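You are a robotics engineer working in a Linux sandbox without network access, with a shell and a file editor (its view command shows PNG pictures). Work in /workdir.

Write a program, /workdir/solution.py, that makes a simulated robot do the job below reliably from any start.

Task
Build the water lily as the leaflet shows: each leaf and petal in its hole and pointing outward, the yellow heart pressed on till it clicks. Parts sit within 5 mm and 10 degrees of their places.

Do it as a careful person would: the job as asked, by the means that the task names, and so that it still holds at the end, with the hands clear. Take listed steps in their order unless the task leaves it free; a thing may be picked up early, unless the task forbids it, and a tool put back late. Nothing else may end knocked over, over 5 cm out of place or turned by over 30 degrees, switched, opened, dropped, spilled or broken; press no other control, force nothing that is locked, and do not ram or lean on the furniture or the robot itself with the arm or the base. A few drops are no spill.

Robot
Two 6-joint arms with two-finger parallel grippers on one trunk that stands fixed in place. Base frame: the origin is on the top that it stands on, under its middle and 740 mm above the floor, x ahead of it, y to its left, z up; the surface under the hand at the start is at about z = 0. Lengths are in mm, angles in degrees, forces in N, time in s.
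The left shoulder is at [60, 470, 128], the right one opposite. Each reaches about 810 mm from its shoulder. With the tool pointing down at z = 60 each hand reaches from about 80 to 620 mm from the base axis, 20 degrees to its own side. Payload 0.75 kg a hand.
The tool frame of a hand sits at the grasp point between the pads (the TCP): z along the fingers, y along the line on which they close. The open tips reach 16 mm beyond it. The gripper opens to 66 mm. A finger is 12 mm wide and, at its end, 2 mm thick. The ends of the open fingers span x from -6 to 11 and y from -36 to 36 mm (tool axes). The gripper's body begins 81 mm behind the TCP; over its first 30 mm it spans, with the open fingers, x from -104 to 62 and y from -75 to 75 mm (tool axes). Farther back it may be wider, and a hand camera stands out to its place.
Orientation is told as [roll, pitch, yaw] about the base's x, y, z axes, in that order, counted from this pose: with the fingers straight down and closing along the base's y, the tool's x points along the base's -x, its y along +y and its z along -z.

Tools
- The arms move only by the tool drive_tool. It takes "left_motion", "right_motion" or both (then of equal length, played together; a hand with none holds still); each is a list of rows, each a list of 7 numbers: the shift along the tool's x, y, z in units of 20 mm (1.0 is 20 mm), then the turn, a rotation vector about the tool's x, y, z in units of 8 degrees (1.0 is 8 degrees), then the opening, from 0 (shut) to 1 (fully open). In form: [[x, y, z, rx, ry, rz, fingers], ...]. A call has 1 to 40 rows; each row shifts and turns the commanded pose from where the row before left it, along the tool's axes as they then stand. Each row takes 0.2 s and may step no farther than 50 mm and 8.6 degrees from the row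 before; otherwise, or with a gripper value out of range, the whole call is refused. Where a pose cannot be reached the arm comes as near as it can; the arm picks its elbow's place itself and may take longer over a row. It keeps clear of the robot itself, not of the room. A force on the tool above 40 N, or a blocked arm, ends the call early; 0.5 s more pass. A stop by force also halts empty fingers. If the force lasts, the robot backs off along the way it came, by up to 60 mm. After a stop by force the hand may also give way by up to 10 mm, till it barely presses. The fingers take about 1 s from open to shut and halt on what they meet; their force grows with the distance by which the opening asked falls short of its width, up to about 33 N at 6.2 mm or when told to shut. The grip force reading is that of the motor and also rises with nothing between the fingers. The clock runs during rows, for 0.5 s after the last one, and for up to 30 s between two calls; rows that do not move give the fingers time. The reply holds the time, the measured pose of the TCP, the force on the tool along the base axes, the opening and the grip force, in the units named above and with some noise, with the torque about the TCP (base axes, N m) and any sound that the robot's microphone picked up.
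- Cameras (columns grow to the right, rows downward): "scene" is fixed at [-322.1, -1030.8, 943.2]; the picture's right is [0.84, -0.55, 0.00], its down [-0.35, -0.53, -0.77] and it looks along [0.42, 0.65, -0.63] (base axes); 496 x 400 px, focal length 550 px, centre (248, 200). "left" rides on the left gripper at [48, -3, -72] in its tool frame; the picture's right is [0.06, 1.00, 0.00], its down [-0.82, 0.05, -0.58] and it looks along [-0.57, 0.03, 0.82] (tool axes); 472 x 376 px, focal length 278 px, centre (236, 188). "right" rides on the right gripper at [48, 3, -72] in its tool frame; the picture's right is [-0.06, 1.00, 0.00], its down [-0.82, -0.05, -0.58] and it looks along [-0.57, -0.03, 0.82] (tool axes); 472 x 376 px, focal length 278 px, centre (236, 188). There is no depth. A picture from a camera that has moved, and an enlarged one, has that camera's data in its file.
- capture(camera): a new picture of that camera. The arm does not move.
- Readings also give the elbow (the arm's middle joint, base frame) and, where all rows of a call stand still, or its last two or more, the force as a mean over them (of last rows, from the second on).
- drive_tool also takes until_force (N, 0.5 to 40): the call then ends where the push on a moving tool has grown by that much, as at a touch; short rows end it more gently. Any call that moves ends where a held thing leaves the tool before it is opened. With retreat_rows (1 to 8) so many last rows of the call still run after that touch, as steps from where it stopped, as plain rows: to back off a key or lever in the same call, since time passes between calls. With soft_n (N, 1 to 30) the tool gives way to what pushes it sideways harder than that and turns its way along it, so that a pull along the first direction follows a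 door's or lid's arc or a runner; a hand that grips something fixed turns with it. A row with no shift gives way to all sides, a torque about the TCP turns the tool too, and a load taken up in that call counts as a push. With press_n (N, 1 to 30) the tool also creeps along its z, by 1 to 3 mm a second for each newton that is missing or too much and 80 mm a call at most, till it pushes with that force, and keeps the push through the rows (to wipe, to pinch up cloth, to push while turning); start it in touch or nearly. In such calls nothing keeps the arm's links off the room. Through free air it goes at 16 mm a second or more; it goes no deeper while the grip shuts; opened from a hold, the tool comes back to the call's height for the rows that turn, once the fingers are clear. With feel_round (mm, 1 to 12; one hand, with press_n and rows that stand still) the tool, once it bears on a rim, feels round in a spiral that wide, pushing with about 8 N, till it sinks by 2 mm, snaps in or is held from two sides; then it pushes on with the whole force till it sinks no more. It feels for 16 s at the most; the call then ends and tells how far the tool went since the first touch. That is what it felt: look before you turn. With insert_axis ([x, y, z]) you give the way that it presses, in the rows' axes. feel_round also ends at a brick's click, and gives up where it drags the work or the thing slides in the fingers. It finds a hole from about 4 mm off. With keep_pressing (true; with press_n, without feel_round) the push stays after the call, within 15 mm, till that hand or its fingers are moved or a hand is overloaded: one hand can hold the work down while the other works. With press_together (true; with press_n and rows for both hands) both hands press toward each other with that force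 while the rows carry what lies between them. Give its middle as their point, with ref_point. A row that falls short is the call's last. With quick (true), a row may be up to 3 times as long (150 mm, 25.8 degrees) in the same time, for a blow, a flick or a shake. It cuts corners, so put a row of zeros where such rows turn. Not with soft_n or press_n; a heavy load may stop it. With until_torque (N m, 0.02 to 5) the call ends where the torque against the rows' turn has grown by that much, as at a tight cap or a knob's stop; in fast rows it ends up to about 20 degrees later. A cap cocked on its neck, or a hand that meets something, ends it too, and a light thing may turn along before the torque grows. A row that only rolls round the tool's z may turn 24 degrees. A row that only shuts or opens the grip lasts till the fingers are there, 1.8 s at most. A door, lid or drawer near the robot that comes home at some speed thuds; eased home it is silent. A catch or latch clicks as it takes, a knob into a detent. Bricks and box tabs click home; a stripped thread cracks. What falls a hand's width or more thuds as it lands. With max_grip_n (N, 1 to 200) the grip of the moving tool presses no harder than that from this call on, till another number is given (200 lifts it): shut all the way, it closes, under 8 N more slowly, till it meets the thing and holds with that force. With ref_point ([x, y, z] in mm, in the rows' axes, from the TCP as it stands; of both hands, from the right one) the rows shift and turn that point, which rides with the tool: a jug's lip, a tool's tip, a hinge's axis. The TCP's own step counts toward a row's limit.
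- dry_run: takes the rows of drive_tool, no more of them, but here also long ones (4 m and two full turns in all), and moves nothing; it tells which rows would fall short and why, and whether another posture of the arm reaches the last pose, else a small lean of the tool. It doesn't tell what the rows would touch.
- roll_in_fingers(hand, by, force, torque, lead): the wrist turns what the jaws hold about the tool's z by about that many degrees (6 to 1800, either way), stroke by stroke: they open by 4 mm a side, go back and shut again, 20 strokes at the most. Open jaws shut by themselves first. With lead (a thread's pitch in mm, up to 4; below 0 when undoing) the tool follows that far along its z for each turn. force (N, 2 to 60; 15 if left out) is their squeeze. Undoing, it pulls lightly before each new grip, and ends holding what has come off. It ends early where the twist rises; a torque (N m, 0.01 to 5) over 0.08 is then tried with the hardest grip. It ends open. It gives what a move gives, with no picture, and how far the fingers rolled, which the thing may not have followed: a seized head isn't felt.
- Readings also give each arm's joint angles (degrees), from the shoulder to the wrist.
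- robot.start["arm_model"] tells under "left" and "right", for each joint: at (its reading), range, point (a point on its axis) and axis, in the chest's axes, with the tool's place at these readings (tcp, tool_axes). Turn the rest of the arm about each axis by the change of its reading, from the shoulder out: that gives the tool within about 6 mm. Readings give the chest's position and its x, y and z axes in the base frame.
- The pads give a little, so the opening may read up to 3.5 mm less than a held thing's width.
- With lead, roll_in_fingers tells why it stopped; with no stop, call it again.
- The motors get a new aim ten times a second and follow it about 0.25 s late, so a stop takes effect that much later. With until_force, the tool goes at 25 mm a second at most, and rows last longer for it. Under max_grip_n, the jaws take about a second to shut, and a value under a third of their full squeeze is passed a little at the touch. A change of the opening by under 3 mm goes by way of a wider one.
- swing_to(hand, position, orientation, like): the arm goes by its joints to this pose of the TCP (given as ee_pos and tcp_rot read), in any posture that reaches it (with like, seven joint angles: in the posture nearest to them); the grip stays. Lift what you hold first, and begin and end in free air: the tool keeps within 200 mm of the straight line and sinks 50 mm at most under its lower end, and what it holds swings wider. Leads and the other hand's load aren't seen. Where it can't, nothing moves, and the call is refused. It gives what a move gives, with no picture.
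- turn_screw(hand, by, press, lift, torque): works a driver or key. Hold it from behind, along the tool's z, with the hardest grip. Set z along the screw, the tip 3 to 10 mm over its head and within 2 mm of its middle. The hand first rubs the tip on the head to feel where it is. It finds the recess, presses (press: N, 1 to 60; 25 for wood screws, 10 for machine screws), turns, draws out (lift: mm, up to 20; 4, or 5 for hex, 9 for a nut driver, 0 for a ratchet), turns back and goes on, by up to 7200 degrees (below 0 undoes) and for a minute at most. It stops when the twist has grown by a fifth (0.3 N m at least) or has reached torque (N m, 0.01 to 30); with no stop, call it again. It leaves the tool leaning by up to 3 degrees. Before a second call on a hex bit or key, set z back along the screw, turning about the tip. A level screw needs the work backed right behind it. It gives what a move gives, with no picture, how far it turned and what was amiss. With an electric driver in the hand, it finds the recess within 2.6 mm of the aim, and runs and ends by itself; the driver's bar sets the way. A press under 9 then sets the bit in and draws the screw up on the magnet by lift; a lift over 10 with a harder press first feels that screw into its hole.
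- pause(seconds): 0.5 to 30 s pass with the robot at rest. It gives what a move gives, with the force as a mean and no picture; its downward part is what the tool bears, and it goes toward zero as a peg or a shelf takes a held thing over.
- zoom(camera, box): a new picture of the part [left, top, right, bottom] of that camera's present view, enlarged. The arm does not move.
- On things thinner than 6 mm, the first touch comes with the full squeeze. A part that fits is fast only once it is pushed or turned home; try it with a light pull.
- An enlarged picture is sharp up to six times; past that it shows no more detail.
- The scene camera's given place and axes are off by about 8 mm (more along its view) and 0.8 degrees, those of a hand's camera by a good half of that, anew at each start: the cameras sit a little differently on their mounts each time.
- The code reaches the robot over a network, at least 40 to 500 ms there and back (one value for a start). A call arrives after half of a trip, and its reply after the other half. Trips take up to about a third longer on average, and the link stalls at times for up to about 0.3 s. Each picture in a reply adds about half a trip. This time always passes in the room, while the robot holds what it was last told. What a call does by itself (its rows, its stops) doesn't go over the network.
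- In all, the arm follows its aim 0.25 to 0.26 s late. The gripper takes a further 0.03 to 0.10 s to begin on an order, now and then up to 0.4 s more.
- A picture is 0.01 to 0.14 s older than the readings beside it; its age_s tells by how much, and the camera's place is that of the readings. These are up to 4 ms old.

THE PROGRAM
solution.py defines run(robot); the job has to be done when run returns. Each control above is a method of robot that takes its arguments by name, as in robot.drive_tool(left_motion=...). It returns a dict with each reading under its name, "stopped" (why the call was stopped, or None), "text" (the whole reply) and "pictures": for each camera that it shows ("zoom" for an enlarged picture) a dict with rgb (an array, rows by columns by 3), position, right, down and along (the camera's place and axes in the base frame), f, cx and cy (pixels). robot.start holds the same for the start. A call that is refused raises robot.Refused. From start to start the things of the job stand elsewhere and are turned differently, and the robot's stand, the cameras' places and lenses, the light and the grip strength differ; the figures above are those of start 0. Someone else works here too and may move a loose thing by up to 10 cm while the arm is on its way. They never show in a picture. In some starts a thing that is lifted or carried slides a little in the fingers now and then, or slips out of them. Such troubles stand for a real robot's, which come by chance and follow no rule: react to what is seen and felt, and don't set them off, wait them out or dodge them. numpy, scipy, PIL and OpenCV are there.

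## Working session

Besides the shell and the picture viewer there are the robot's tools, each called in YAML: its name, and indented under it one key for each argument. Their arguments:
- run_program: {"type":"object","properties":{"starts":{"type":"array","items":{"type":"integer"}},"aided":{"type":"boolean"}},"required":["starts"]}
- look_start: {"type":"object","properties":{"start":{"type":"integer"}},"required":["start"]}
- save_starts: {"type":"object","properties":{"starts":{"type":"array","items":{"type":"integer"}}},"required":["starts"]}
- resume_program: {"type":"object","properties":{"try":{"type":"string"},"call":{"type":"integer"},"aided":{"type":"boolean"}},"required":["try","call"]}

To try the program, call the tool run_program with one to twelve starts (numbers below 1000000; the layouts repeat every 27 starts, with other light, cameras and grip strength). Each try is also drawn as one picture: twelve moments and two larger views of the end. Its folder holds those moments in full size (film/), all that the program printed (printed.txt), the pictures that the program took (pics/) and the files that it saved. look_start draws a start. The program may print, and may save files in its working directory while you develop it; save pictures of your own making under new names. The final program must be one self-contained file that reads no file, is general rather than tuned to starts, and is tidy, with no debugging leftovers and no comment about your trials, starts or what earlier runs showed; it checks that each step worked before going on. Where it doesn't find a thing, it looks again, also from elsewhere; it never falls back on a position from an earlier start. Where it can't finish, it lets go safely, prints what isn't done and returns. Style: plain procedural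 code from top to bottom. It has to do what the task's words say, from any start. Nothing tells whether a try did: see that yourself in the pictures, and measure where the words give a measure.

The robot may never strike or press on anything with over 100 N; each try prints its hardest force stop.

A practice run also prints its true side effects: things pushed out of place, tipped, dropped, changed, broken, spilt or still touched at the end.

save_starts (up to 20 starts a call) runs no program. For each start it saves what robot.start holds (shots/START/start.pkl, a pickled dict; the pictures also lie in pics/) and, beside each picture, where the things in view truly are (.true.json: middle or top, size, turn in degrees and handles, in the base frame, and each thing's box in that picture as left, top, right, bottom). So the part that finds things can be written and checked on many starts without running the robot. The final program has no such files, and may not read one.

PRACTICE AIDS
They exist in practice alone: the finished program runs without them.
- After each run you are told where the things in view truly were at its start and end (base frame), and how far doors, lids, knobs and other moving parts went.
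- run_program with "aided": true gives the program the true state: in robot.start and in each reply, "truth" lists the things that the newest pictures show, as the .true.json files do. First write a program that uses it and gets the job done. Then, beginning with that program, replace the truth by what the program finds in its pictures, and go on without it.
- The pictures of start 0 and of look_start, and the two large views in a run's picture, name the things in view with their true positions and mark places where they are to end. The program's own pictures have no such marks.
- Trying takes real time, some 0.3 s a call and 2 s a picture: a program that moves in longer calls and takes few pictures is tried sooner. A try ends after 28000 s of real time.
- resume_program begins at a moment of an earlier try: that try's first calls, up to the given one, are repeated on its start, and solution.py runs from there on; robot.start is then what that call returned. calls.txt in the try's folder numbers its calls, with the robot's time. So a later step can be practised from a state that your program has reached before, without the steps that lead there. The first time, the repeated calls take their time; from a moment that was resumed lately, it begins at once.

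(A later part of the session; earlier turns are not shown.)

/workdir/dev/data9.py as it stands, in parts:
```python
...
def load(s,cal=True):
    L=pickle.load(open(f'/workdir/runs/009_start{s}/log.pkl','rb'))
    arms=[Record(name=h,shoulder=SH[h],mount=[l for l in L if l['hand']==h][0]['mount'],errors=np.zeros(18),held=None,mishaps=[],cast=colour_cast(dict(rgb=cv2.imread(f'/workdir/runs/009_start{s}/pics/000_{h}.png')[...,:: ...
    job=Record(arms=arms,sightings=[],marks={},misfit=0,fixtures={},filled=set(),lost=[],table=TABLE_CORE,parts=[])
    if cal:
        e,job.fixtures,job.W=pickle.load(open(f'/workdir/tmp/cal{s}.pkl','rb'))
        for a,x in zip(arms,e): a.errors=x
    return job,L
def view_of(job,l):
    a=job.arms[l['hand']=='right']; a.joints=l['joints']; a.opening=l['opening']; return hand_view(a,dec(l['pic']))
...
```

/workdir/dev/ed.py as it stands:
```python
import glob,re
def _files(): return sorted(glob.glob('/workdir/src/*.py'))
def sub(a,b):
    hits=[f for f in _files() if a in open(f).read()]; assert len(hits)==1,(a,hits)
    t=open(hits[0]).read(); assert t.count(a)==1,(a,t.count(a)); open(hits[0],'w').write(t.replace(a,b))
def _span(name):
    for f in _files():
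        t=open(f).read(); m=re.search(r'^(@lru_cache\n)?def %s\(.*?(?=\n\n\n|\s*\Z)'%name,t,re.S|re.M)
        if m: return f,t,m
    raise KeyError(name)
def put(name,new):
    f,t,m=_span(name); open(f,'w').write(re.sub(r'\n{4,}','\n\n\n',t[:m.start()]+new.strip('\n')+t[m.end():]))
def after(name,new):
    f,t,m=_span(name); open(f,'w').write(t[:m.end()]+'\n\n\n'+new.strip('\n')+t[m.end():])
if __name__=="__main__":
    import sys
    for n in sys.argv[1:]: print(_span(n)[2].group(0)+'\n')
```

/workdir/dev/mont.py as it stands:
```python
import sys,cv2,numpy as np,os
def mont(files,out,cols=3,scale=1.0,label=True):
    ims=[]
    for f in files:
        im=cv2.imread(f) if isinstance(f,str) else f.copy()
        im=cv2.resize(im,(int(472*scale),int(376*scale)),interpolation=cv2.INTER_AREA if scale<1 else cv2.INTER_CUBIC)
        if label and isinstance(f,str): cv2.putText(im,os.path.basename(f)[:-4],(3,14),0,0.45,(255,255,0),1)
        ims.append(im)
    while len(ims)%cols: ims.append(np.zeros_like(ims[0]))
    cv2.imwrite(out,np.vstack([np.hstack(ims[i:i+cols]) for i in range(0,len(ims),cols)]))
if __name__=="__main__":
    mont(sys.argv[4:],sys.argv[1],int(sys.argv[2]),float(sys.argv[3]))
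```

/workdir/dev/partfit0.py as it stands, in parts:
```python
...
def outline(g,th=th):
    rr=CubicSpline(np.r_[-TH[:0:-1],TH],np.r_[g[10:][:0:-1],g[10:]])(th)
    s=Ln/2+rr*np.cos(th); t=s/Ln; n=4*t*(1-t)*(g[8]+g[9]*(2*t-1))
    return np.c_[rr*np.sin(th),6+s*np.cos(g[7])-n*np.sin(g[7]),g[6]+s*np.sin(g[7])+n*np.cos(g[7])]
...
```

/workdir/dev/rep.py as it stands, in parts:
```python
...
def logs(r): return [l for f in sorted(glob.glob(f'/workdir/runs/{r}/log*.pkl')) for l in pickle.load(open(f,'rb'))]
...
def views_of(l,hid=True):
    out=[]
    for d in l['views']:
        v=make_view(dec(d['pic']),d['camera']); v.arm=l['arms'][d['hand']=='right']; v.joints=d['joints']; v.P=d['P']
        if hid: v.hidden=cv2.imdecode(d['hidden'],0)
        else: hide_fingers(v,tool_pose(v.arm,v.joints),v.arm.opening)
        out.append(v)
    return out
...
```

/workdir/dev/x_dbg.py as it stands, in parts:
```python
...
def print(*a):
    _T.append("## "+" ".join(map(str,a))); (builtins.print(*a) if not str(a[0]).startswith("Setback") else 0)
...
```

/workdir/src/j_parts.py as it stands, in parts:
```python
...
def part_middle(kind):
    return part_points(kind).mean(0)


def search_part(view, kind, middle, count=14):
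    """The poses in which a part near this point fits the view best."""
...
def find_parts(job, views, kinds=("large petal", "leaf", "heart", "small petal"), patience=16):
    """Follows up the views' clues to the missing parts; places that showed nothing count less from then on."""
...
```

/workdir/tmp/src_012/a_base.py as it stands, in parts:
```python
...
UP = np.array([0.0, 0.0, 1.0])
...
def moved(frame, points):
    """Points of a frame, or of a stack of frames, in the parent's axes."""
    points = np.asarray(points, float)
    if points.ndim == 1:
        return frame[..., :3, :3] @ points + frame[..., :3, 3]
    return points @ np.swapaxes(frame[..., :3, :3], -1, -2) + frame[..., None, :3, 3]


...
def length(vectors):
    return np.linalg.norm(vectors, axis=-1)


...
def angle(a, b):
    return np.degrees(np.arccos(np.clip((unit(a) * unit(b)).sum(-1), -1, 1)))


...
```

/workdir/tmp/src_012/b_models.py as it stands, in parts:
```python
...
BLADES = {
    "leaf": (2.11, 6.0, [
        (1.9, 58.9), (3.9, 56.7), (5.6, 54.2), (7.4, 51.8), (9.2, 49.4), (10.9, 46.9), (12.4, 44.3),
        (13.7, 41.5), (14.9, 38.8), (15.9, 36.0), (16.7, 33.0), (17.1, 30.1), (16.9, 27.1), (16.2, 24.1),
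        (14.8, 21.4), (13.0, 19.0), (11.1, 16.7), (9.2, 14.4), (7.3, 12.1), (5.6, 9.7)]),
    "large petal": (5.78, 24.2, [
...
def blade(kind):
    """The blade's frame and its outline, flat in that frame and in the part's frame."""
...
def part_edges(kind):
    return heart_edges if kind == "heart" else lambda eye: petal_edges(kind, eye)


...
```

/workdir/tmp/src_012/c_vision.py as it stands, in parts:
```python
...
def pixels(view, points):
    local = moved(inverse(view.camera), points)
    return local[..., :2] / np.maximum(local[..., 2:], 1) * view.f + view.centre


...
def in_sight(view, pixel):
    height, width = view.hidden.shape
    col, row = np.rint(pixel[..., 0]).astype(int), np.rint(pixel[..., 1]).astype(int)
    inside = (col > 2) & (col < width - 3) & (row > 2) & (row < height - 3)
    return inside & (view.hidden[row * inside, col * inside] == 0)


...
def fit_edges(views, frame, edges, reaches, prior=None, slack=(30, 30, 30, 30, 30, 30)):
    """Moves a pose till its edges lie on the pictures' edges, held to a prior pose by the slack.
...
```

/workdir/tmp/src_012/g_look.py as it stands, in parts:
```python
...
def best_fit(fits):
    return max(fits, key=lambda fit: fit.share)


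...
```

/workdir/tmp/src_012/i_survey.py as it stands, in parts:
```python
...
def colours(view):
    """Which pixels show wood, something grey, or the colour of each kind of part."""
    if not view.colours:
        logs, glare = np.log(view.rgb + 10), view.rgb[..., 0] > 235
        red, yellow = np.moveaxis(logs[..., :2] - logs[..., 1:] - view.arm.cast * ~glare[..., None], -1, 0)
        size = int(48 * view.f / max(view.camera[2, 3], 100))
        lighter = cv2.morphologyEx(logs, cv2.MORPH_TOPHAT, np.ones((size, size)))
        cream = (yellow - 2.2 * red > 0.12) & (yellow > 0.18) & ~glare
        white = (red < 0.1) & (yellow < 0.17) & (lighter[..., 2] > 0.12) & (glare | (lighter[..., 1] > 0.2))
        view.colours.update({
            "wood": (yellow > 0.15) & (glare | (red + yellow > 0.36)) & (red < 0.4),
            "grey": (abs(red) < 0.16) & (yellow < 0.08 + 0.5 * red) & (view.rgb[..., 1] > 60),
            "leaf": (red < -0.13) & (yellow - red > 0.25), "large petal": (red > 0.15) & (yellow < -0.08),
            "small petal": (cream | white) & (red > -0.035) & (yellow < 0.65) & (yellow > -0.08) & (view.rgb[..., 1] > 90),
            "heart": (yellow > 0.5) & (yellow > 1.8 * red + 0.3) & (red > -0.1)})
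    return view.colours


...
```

```bash
cd /workdir/dev; cp ../src/i_survey.py ../tmp/i_keep.py; python - <<'E'
from ed import *
sub("""        white = (red < 0.1) & (yellow < 0.17) & (lighter[..., 2] > 0.12) & (glare | (lighter[..., 1] > 0.2))
""","""        white = (red < 0.1) & (yellow < 0.2) & (lighter[..., 2] > np.where(glare | (lighter[..., 1] > 0.2), 0.12, 0.3))
""")
E
python clues.py 0 > ../tmp/c0.txt & python clues.py 1 > ../tmp/c1.txt; wait; cat ../tmp/c[01].txt | grep "(" 
```

```text
012_10 14 la(620,-438) la(662,-498)  
012_12 14 la(614,-534) sm(-40,33) sm(101,264)  
012_17 14 sm(50,-12)  
012_3 14 sm(251,219) sm(98,333)  
009_111 14 he(326,171) sm(401,-441) sm(581,-549) sm(296,-345) sm(158,510) sm(161,-318) sm(41,30) sm(335,-516) sm(356,-339) sm(152,-417) sm(248,117) sm(224,-153) sm(137,171) sm(440,-417) sm(293,-450) sm(164,447) sm(398,-537)  
009_118 14 sm(521,-93) sm(182,69) sm(326,12) sm(-49,195) sm(161,-441) sm(179,162)  
009_120 14 sm(578,-543)  
009_123 14 sm(572,-525) sm(-37,39) sm(26,570) sm(-43,-294)  
009_134 13 le(551,-342) le(548,279) sm(596,-561) sm(179,60) sm(-46,303) sm(323,-24) sm(47,129) sm(188,-12) sm(626,288) sm(-43,30)  
012_0 14 la(599,-747) sm(113,264)  
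012_14 14 sm(584,-411) sm(278,-552) sm(389,-552)  
012_19 14 la(626,-501) la(671,-558) la(605,-540) la(674,-507) la(635,-570)  
009_108 14 sm(566,-720)  
009_117 14 sm(116,30) sm(-22,162)  
009_119 14 sm(-7,159)  
009_127 14 la(614,-564)  
```

```bash
cd /workdir/dev; cat > t2.py <<'E'
from clues import *
D=pickle.load(open('../tmp/clues.pkl','rb'))
ims=[]
for r,(job,S,P) in D.items():
  for k,T in P:
    if k=='small petal' and angle(T[:3,2],UP)>75:
      V=[data9.view_of(job,l) for l in S]; b=moved(T,blade(k).outline.mean(0)); c=moved(T,np.array([0,0,7.]))
      o=[]
      for v in V:
        if in_sight(v,pixels(v,b)) and in_sight(v,pixels(v,c)) and length(v.camera[:3,3]-b)<560:
            s=''
            for p in (b,c):
                u=np.rint(pixels(v,p)).astype(int); rgb=v.rgb[u[1],u[0]]; lg=np.log(rgb+10); ry=lg[:2]-lg[1:]-v.arm.cast
                s+='%d,%.2f,%.2f%s '%(rgb[1],*ry,'*'*int(colours(v)[k][u[1]-3:u[1]+4,u[0]-3:u[0]+4].mean()>.2))
            o.append(s)
      print(r,T[2,:3].round(1),'| '.join(o))
E
python t2.py
```

```text
012_start12 [ 0.  1. -0.] 202,0.02,0.03* 247,0.02,0.24* | 201,0.02,0.02* 253,0.00,0.27* 
012_start14 [1.  0.2 0.2] 120,-0.07,-0.04* 247,0.03,0.20* | 102,-0.08,-0.04* 230,0.07,0.33 
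012_start26 [-0.9  0.4  0. ] 131,0.16,0.21 173,0.06,0.25* | 163,0.04,0.06* 209,0.06,0.30* | 126,0.02,0.02* 233,-0.00,0.15* 
012_start3 [-0.   0.6 -0.8] 215,-0.01,-0.04* 172,0.08,0.25* | 81,0.12,0.17 145,0.09,0.37* | 176,-0.01,-0.00* 161,0.16,0.28 | 151,-0.00,-0.03 217,-0.01,0.20* | 123,0.02,0.02* 172,0.09,0.34* 
012_start6 [ 0.   0.6 -0.8] 254,0.01,-0.03* 253,0.01,0.12* 
012_start8 [ 0.  1. -0.] 243,-0.02,-0.04* 193,0.07,0.30* | 229,0.01,0.01* 254,-0.03,0.12* 
009_111 [-0.   0.5 -0.8] 219,0.01,0.03* 233,0.07,0.20* | 135,0.02,0.04 212,0.08,0.34* | 86,0.10,0.12 187,0.09,0.31* 
009_114 [ 0.   0.6 -0.8] 229,-0.00,0.00* 200,0.05,0.28* 
009_116 [ 0.  1. -0.] 234,-0.00,-0.01* 234,0.01,0.03* | 158,0.16,0.32 170,0.11,0.29* | 223,-0.00,-0.01* 225,-0.00,0.10* | 239,-0.00,-0.01* 231,0.02,0.28* 
009_120 [ 0.  1. -0.] 232,0.00,0.02* 254,-0.02,0.01* | 221,0.02,0.03* 254,-0.02,0.01* 
009_123 [-1.   0.2  0.2] 124,-0.09,-0.05 254,0.01,0.16 | 133,0.03,0.15* 254,-0.00,0.20 | 175,-0.02,-0.04* 190,0.06,0.30* 
009_134 [-0.9  0.4 -0. ] 144,0.15,0.20 205,0.06,0.21* | 95,0.18,0.26 254,0.03,0.26 | 119,0.13,0.34 231,0.06,0.30 
```

```bash
cd /workdir/dev; cat > t2.py <<'E'
from clues import *
import common
D=pickle.load(open('../tmp/clues.pkl','rb'))
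for r in ('009_111','009_118'):
    job,S,P=D[r]; job.blanks=[]; V=[data9.view_of(job,l) for l in S]; log=[]
    def inspect(job,kind,spot):
        c=[i for i,(k,T) in enumerate(P) if k==kind and length(moved(T,part_middle(k))[:2]-spot[:2])<36]
        if kind[0]=='s': log.append(f'({spot[0]:.0f},{spot[1]:.0f}){E[-1]:.2f}'+'*'*bool(c))
        if c: k,T=P.pop(c[0]); job.parts.append(Record(kind=k,pose=T)); return True
    E=[]; pk=peak
    def peak2(c,v): E.append(v.max()); return pk(c,v)
    common.inspect=inspect; common.peak=peak2
    print([(T[:3,3].round().tolist(),round(angle(T[:3,2],UP))) for k,T in P if k[0]=='s'],job.table)
    find_parts(job,V); print(' '.join(log))
E
python t2.py
```

```text
[([309.0, 162.0, 10.0], 60), ([186.0, -61.0, 9.0], 60), ([471.0, -124.0, 13.0], 51), ([205.0, -233.0, 17.0], 147), ([301.0, -368.0, 11.0], 58)] namespace(near=np.float64(-60.0), far=np.float64(710.0), right=np.float64(-640.0), left=np.float64(810.0))
(149,-51)0.64* (266,-375)0.60* (437,-144)0.55* (401,-441)0.49 (581,-549)0.42 (296,-345)0.41 (200,-207)0.36* (158,510)0.29 (161,-318)0.28 (41,30)0.25 (335,-516)0.24 (356,-339)0.21 (152,-417)0.21 (248,117)0.19 (224,-153)0.17 (137,171)0.16 (440,-417)0.15 (293,-450)0.15 (164,447)0.14 (398,-537)0.13 (344,183)0.13*
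[([206.0, -181.0, 10.0], 60), ([305.0, -290.0, 10.0], 52), ([221.0, 76.0, 12.0], 60), ([446.0, -293.0, 11.0], 59), ([450.0, -75.0, 18.0], 67)] namespace(near=np.float64(-70.0), far=np.float64(730.0), right=np.float64(-600.0), left=np.float64(870.0))
(521,-93)0.52 (215,-222)0.52* (287,-249)0.50* (221,30)0.49* (182,69)0.39 (443,-336)0.37* (326,12)0.34 (-49,195)0.30 (161,-441)0.28 (179,162)0.27 (467,-72)0.24*
```

```bash
cd /workdir/dev; cp ../tmp/i_keep.py ../src/i_survey.py; cat > t3.py <<'E'
from rep import *
n=0
for d in sorted(glob.glob('/workdir/runs/012_*')):
    r=d.split('/')[-1]; L=logs(r); seen=set()
    for l in L:
        w=l['text'].split()
        if w[3]=='inspect' and len(l['views'])==2 and l['fit'].share>.5 and w[4]!='heart':
            kind='leaf' if w[4]=='leaf' else w[4]+' petal'; T=l['fit'].pose; key=(kind,round(angle(T[:3,2],UP)/12))
            if key in seen: continue
            seen.add(key); V=views_of(l); o=[]
            for k in BLADES:
                if k==kind: continue
                G=[g for v in V for g in search_part(v,k,moved(T,part_middle(kind)))[:3]]
                f=best_fit(fit_edges(V,g.pose,part_edges(k),(4,3,3,2,2,1,1,.6,.6)) for g in G); o.append('%s %.2f/%.2f'%(k[:3],G[0].share,f.share))
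            print(r[9:],kind,T[2,:3].round(2),'%.2f'%l['fit'].share,*o,flush=True)
E
nohup python t3.py > ../tmp/wrong.txt 2>&1 &
cat ../src/h_calib.py; sed -n 75,160p ../src/c_vision.py
```

```text
# ---------------------------------------------------------------- calibrating the arms
# The pad and the boards lie flat on the table, so seeing them from several postures tells each
# arm's errors: six joint offsets, six of its base and six of its camera's mount.

ERROR_SPREAD = np.array([1, 1, 1, 3, 3, 3, 8, 8, 1.5, 0.4, 0.4, 0.4, 0.4, 0.2, 0.5, 0.4, 0.4, 0.4])
SIGHTING_NOISE = np.array([0.3, 0.3, 0.4, 0.15, 0.15, 0.1])
ANY_YAW = range(0, 360, 4)


def adjust(job):
    """Fits the arms' errors and the fixtures' places to all sightings. Gives the misfit that is left."""
    marks = list({id(sighting.mark): sighting.mark for sighting in job.sightings}.values())

    def misfits(values):
        for mark, place in zip(marks, values[36:].reshape(-1, 3)):
            mark.place, mark.pose = place, flat_pose(*place)
        rows = []
        for arm, errors in zip(job.arms, values[:36].reshape(2, 18)):
            arm.errors = errors
            rows.append(errors / ERROR_SPREAD)
            own = [sighting for sighting in job.sightings if sighting.arm is arm]
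            if own:
                seen = tool_pose(arm, np.array([s.joints for s in own])) @ camera_mount(arm) @ [s.seen for s in own]
                steps = to_step(inverse([s.mark.pose for s in own]) @ seen)
                rows += [s.weight @ step for s, step in zip(own, steps)]
        return np.concatenate(rows)

    start = np.concatenate([arm.errors for arm in job.arms] + [mark.place for mark in marks])
    return np.square(misfits(least_squares(misfits, start, method="lm", ftol=1e-4).x)).sum()


def note_sighting(job, name, view, fit):
    """Adds a sighting; where it disagrees with the earlier ones, the thing has been moved."""
    fresh = Record(place=np.r_[fit.pose[:2, 3], heading(fit.pose[:3, 0])])
    spread = np.diag(SIGHTING_NOISE ** 2) + inverse(fit.firmness + 1e-3 * np.eye(6))
    sighting = Record(arm=view.arm, joints=view.joints, seen=inverse(view.camera) @ fit.pose,
                      weight=inverse(np.linalg.cholesky(spread)), mark=job.marks.get(name, fresh))
    job.sightings.append(sighting)
    misfit = adjust(job)
    if misfit > job.misfit + 40:
        sighting.mark = fresh
        misfit = adjust(job)
    job.marks[name], job.misfit = sighting.mark, misfit
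    job.fixtures.update({name: mark.pose for name, mark in job.marks.items()})


def fixture_edges(job, name):
    return pad_edges(job.filled) if name == "pad" else board_edges(name)


def search_fixture(view, edges, guess, yaws, reach):
    """Searches a view for the pad or a board near a guessed pose."""
    ray = unit(guess[:3, 3] - view.camera[:3, 3])
    guesses, sets = [], []
    for frame in guess @ pose(turn("z", yaws)):
        points, tangents, weights = edges(moved(inverse(frame), view.camera[:3, 3]))
        some = np.linspace(0, len(points) - 1, 150).astype(int)
        for depth in np.linspace(-0.4, 0.4, 5) * reach:
            guesses.append(shift(*ray * depth) @ frame)
            sets.append((moved(guesses[-1], points[some]), tangents[some] @ frame[:3, :3].T, weights[some]))
    scores, shifts = slide_over(view, *map(np.array, zip(*sets)), 2.5, reach)
    starts = [shift(*shifts[i]) @ guesses[i] for i in np.argsort(-scores)[:8]]
    return best_fit(fit_edges([view], start, edges, (6, 6, 4, 4, 3, 2, 2, 1, 1, 0.5, 0.5), slack=(30, 30, 30, 4, 4, 4))
                    for start in starts)


def sight_fixture(job, view, names, guess, yaws, reach):
    """Searches a view for one of these fixtures and notes it. Tells whether one was found."""
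    view, fits = without_loose(job, view), {}
    for name in names:
        edges = fixture_edges(job, name)
        fits[name] = search_fixture(view, edges, guess, yaws, reach)
        if name == "pad" and np.ptp(yaws) > 72:
            fits[name] = max((fit_edges([view], frame, edges, (1, 1, 0.5)) for frame in
                              fits[name].pose @ pose(turn("z", range(0, 360, 72)))), key=lambda fit: (fit.share - 0.5) * fit.amount)
    name = max(names, key=lambda name: fits[name].share)
    trace(job, "sight " + name, [view], fits[name], fixture_edges(job, name))  #DBG
    if fits[name].share < 0.68 or fits[name].amount < 50:
        return False
    note_sighting(job, name, view, fits[name])
    return True


def calibrate(job):
    """Lets each arm see the pad and the nearest board from several postures."""
    for arm in sorted(job.arms, key=lambda arm: -arm.joints[1]):
        board = min(job.marks, key=lambda name: length(job.fixtures[name][:3, 3] - arm.shoulder) + 999 * (name == "pad"))
        for name, roll, side in ((board, -120, 0), ("pad", -100, 90), ("pad", 0, 200),
                                 (board, 10, 120), (board, 120, 240), ("pad", 110, 300)):
            if look_at(job, [arm], job.fixtures[name][:3, 3], 220, turn("ZY", [side, 22]) @ UP, roll=roll):
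                view = snap(job, arm)
                for yaws, reach in ((range(-8, 9, 4), 70), (ANY_YAW, 110)):
                    if sight_fixture(job, view, [name], job.fixtures[name], yaws, reach):
                        break


    normal = unit(along[:, ::-1] * [1, -1])
    scale = view.f / np.median(local[:, 2])
    span = max(reach * scale, 2.0)
    steps = np.linspace(-span, span, 2 * int(np.clip(span, 4, 30)) + 1)
    probe = (pixel[:, None] + steps[:, None] * normal[:, None]).astype(np.float32)
    change = cv2.remap(view.change, probe, None, cv2.INTER_LINEAR)
    strength = strength_across(change, normal[:, :1], normal[:, 1:])
    before, middle, after = strength[:, :-2], strength[:, 1:-1], strength[:, 2:]
    peaks = (middle >= before) & (middle > after) & (cv2.remap(view.hidden, probe, None, 0)[:, 1:-1] == 0)
    best = np.arange(len(pixel)), (peaks * middle / (middle + 8) * (1 - 0.5 * (steps[1:-1] / span) ** 2)).argmax(1)
    bend = np.minimum(before[best] + after[best] - 2 * middle[best], -1e-6)
    offset = steps[best[1] + 1] + (steps[1] - steps[0]) * np.clip((before[best] - after[best]) / bend / 2, -0.5, 0.5)
    sure = peaks[best] * middle[best] ** 2 / (middle[best] ** 2 + 6)
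    push = np.c_[normal, -(normal * flat).sum(1)] * (view.f / scale / local[:, 2:]) @ relative[:3, :3]
    return Record(offset=offset / scale, slope=np.c_[push, np.radians(np.cross(points, push))],
                  weight=weights, sure=sure, span=span / scale, pixel=1 / scale)


def fit_edges(views, frame, edges, reaches, prior=None, slack=(30, 30, 30, 30, 30, 30)):
    """Moves a pose till its edges lie on the pictures' edges, held to a prior pose by the slack.

    Gives the pose, the share of the edges in sight that were met, their amount, and how firmly
    the pictures fix each direction.
    """
    prior = frame if prior is None else prior
    hold = np.diag(1 / np.square(np.array(slack, float))) if np.ndim(slack) == 1 else slack
    met = amount = 0.0
    firmness = np.zeros((6, 6))
    for reach in reaches:
        firmness, pull = np.zeros((6, 6)), np.zeros(6)
        met = amount = 0.0
        for view in views:
            match = match_edges(view, frame, edges, reach)
            if match:
                trust = match.weight * match.sure / (1 + (match.offset / (0.3 * match.span)) ** 2)
                weighted = match.slope.T * trust / (0.5 * match.span) ** 2
                firmness += weighted @ match.slope
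                pull += weighted @ match.offset
                near = np.exp(-0.5 * (match.offset / max(0.25, match.pixel)) ** 2)
                met += (match.weight * match.sure * near).sum()
                amount += match.weight.sum()
        gap = inverse(frame) @ prior
        back = np.r_[gap[:3, 3], np.degrees(cv2.Rodrigues(gap[:3, :3])[0][:, 0])]
        frame = frame @ from_step(np.linalg.solve(firmness + hold, pull + hold @ back))
    return Record(pose=frame, share=met / max(amount, 1e-6), amount=amount, firmness=firmness)


def slide_over(view, points, tangents, weights, cell, reach):
    """Slides many guesses (edge points in the base frame) over the view by up to reach (mm).

    Gives each guess's best score and its shift.
    """
    depth = np.median(moved(inverse(view.camera), points[:, 0])[:, 2])
    size = max(cell * view.f / depth, 1.0)
    radius = int(reach * view.f / depth / size) + 1
    layers = []
    for direction in np.arange(8) * np.pi / 8:
        strength = strength_across(view.change, float(np.cos(direction)), float(np.sin(direction))) ** 2
        layers.append(cv2.dilate(strength / (strength + 25), np.ones((int(size) | 1,) * 2)))
    planes = []
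    for layer in layers:
        layer = np.where(view.hidden, np.float32(0.25), layer)
        small = cv2.resize(layer, None, fx=1 / size, fy=1 / size, interpolation=cv2.INTER_AREA)
        small = np.maximum(small, 0.6 * cv2.dilate(small, np.ones((3, 3))))
        planes.append(np.pad(small * 100, 2 * radius + 1, constant_values=25).astype(np.uint8))
    windows = np.lib.stride_tricks.sliding_window_view(np.array(planes), (2 * radius + 1,) * 2, (1, 2))
    pixel = pixels(view, points)
    layer = np.rint(heading(pixels(view, points + tangents) - pixel) / 22.5 + 4).astype(int) % 8
    weights = weights / weights.sum(1, keepdims=True)
    index = np.rint((pixel + 0.5) / size - 0.5).astype(int) + radius + 1
    index = np.clip(index, 0, [windows.shape[2] - 1, windows.shape[1] - 1])
    scores, places = [], []
    for first in range(0, len(pixel), 40):
        some = slice(first, first + 40)
        cut = windows[layer[some], index[some, :, 1], index[some, :, 0]]
        total = (np.float32(weights[some, None]) @ cut.reshape(*cut.shape[:2], -1).astype(np.float32))[:, 0]
        scores.append(total.max(1) / 100)
        places.append(total.argmax(1))
    row, col = np.divmod(np.concatenate(places), 2 * radius + 1)
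    return np.concatenate(scores), (np.c_[col, row] - radius) * size * depth / view.f @ view.camera[:3, :2].T
```

```bash
cd /workdir/dev; cat ../tmp/wrong.txt | awk '{print}' | head -70
```

```text
0 large petal [ 0.   -0.63  0.78] 0.93 lea 0.46/0.40 sma 0.65/0.49
0 large petal [ 0.92  0.4  -0.01] 0.77 lea 0.50/0.38 sma 0.42/0.46
0 leaf [ 0.01 -0.33  0.94] 0.92 lar 0.45/0.34 sma 0.51/0.39
0 leaf [ 0.95  0.29 -0.03] 0.65 lar 0.45/0.32 sma 0.48/0.38
0 small petal [ 0.   -0.8   0.61] 0.92 lea 0.47/0.44 lar 0.42/0.46
0 small petal [-0.   -0.87  0.5 ] 0.92 lea 0.54/0.42 lar 0.56/0.60
0 leaf [0.96 0.27 0.03] 0.77 lar 0.41/0.34 sma 0.39/0.45
0 leaf [-0.   -0.11 -0.99] 0.78 lar 0.41/0.32 sma 0.50/0.36
0 leaf [ 0.01 -0.04  1.  ] 0.95 lar 0.43/0.38 sma 0.43/0.40
10 large petal [-0.   -0.63  0.77] 0.91 lea 0.50/0.40 sma 0.67/0.62
10 large petal [-0.14 -0.72  0.68] 0.93 lea 0.46/0.47 sma 0.59/0.57
10 leaf [-0.01 -0.34  0.94] 0.91 lar 0.46/0.28 sma 0.52/0.39
10 small petal [-0.   -0.87  0.49] 0.92 lea 0.51/0.39 lar 0.60/0.51
10 small petal [ 0.  -0.8  0.6] 0.86 lea 0.48/0.44 lar 0.44/0.44
10 small petal [ 0.01 -0.92  0.38] 0.93 lea 0.56/0.44 lar 0.47/0.43
10 large petal [ 0.    0.37 -0.93] 0.73 lea 0.42/0.37 sma 0.49/0.43
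11 large petal [-0.01 -0.63  0.77] 0.76 lea 0.54/0.35 sma 0.65/0.48
11 large petal [-0.01 -0.06  1.  ] 0.84 lea 0.36/0.27 sma 0.41/0.32
11 leaf [-0.   -0.33  0.94] 0.88 lar 0.42/0.32 sma 0.49/0.33
11 leaf [0.97 0.26 0.01] 0.79 lar 0.48/0.43 sma 0.49/0.45
11 small petal [-0.   -0.79  0.61] 0.90 lea 0.50/0.35 lar 0.46/0.46
```

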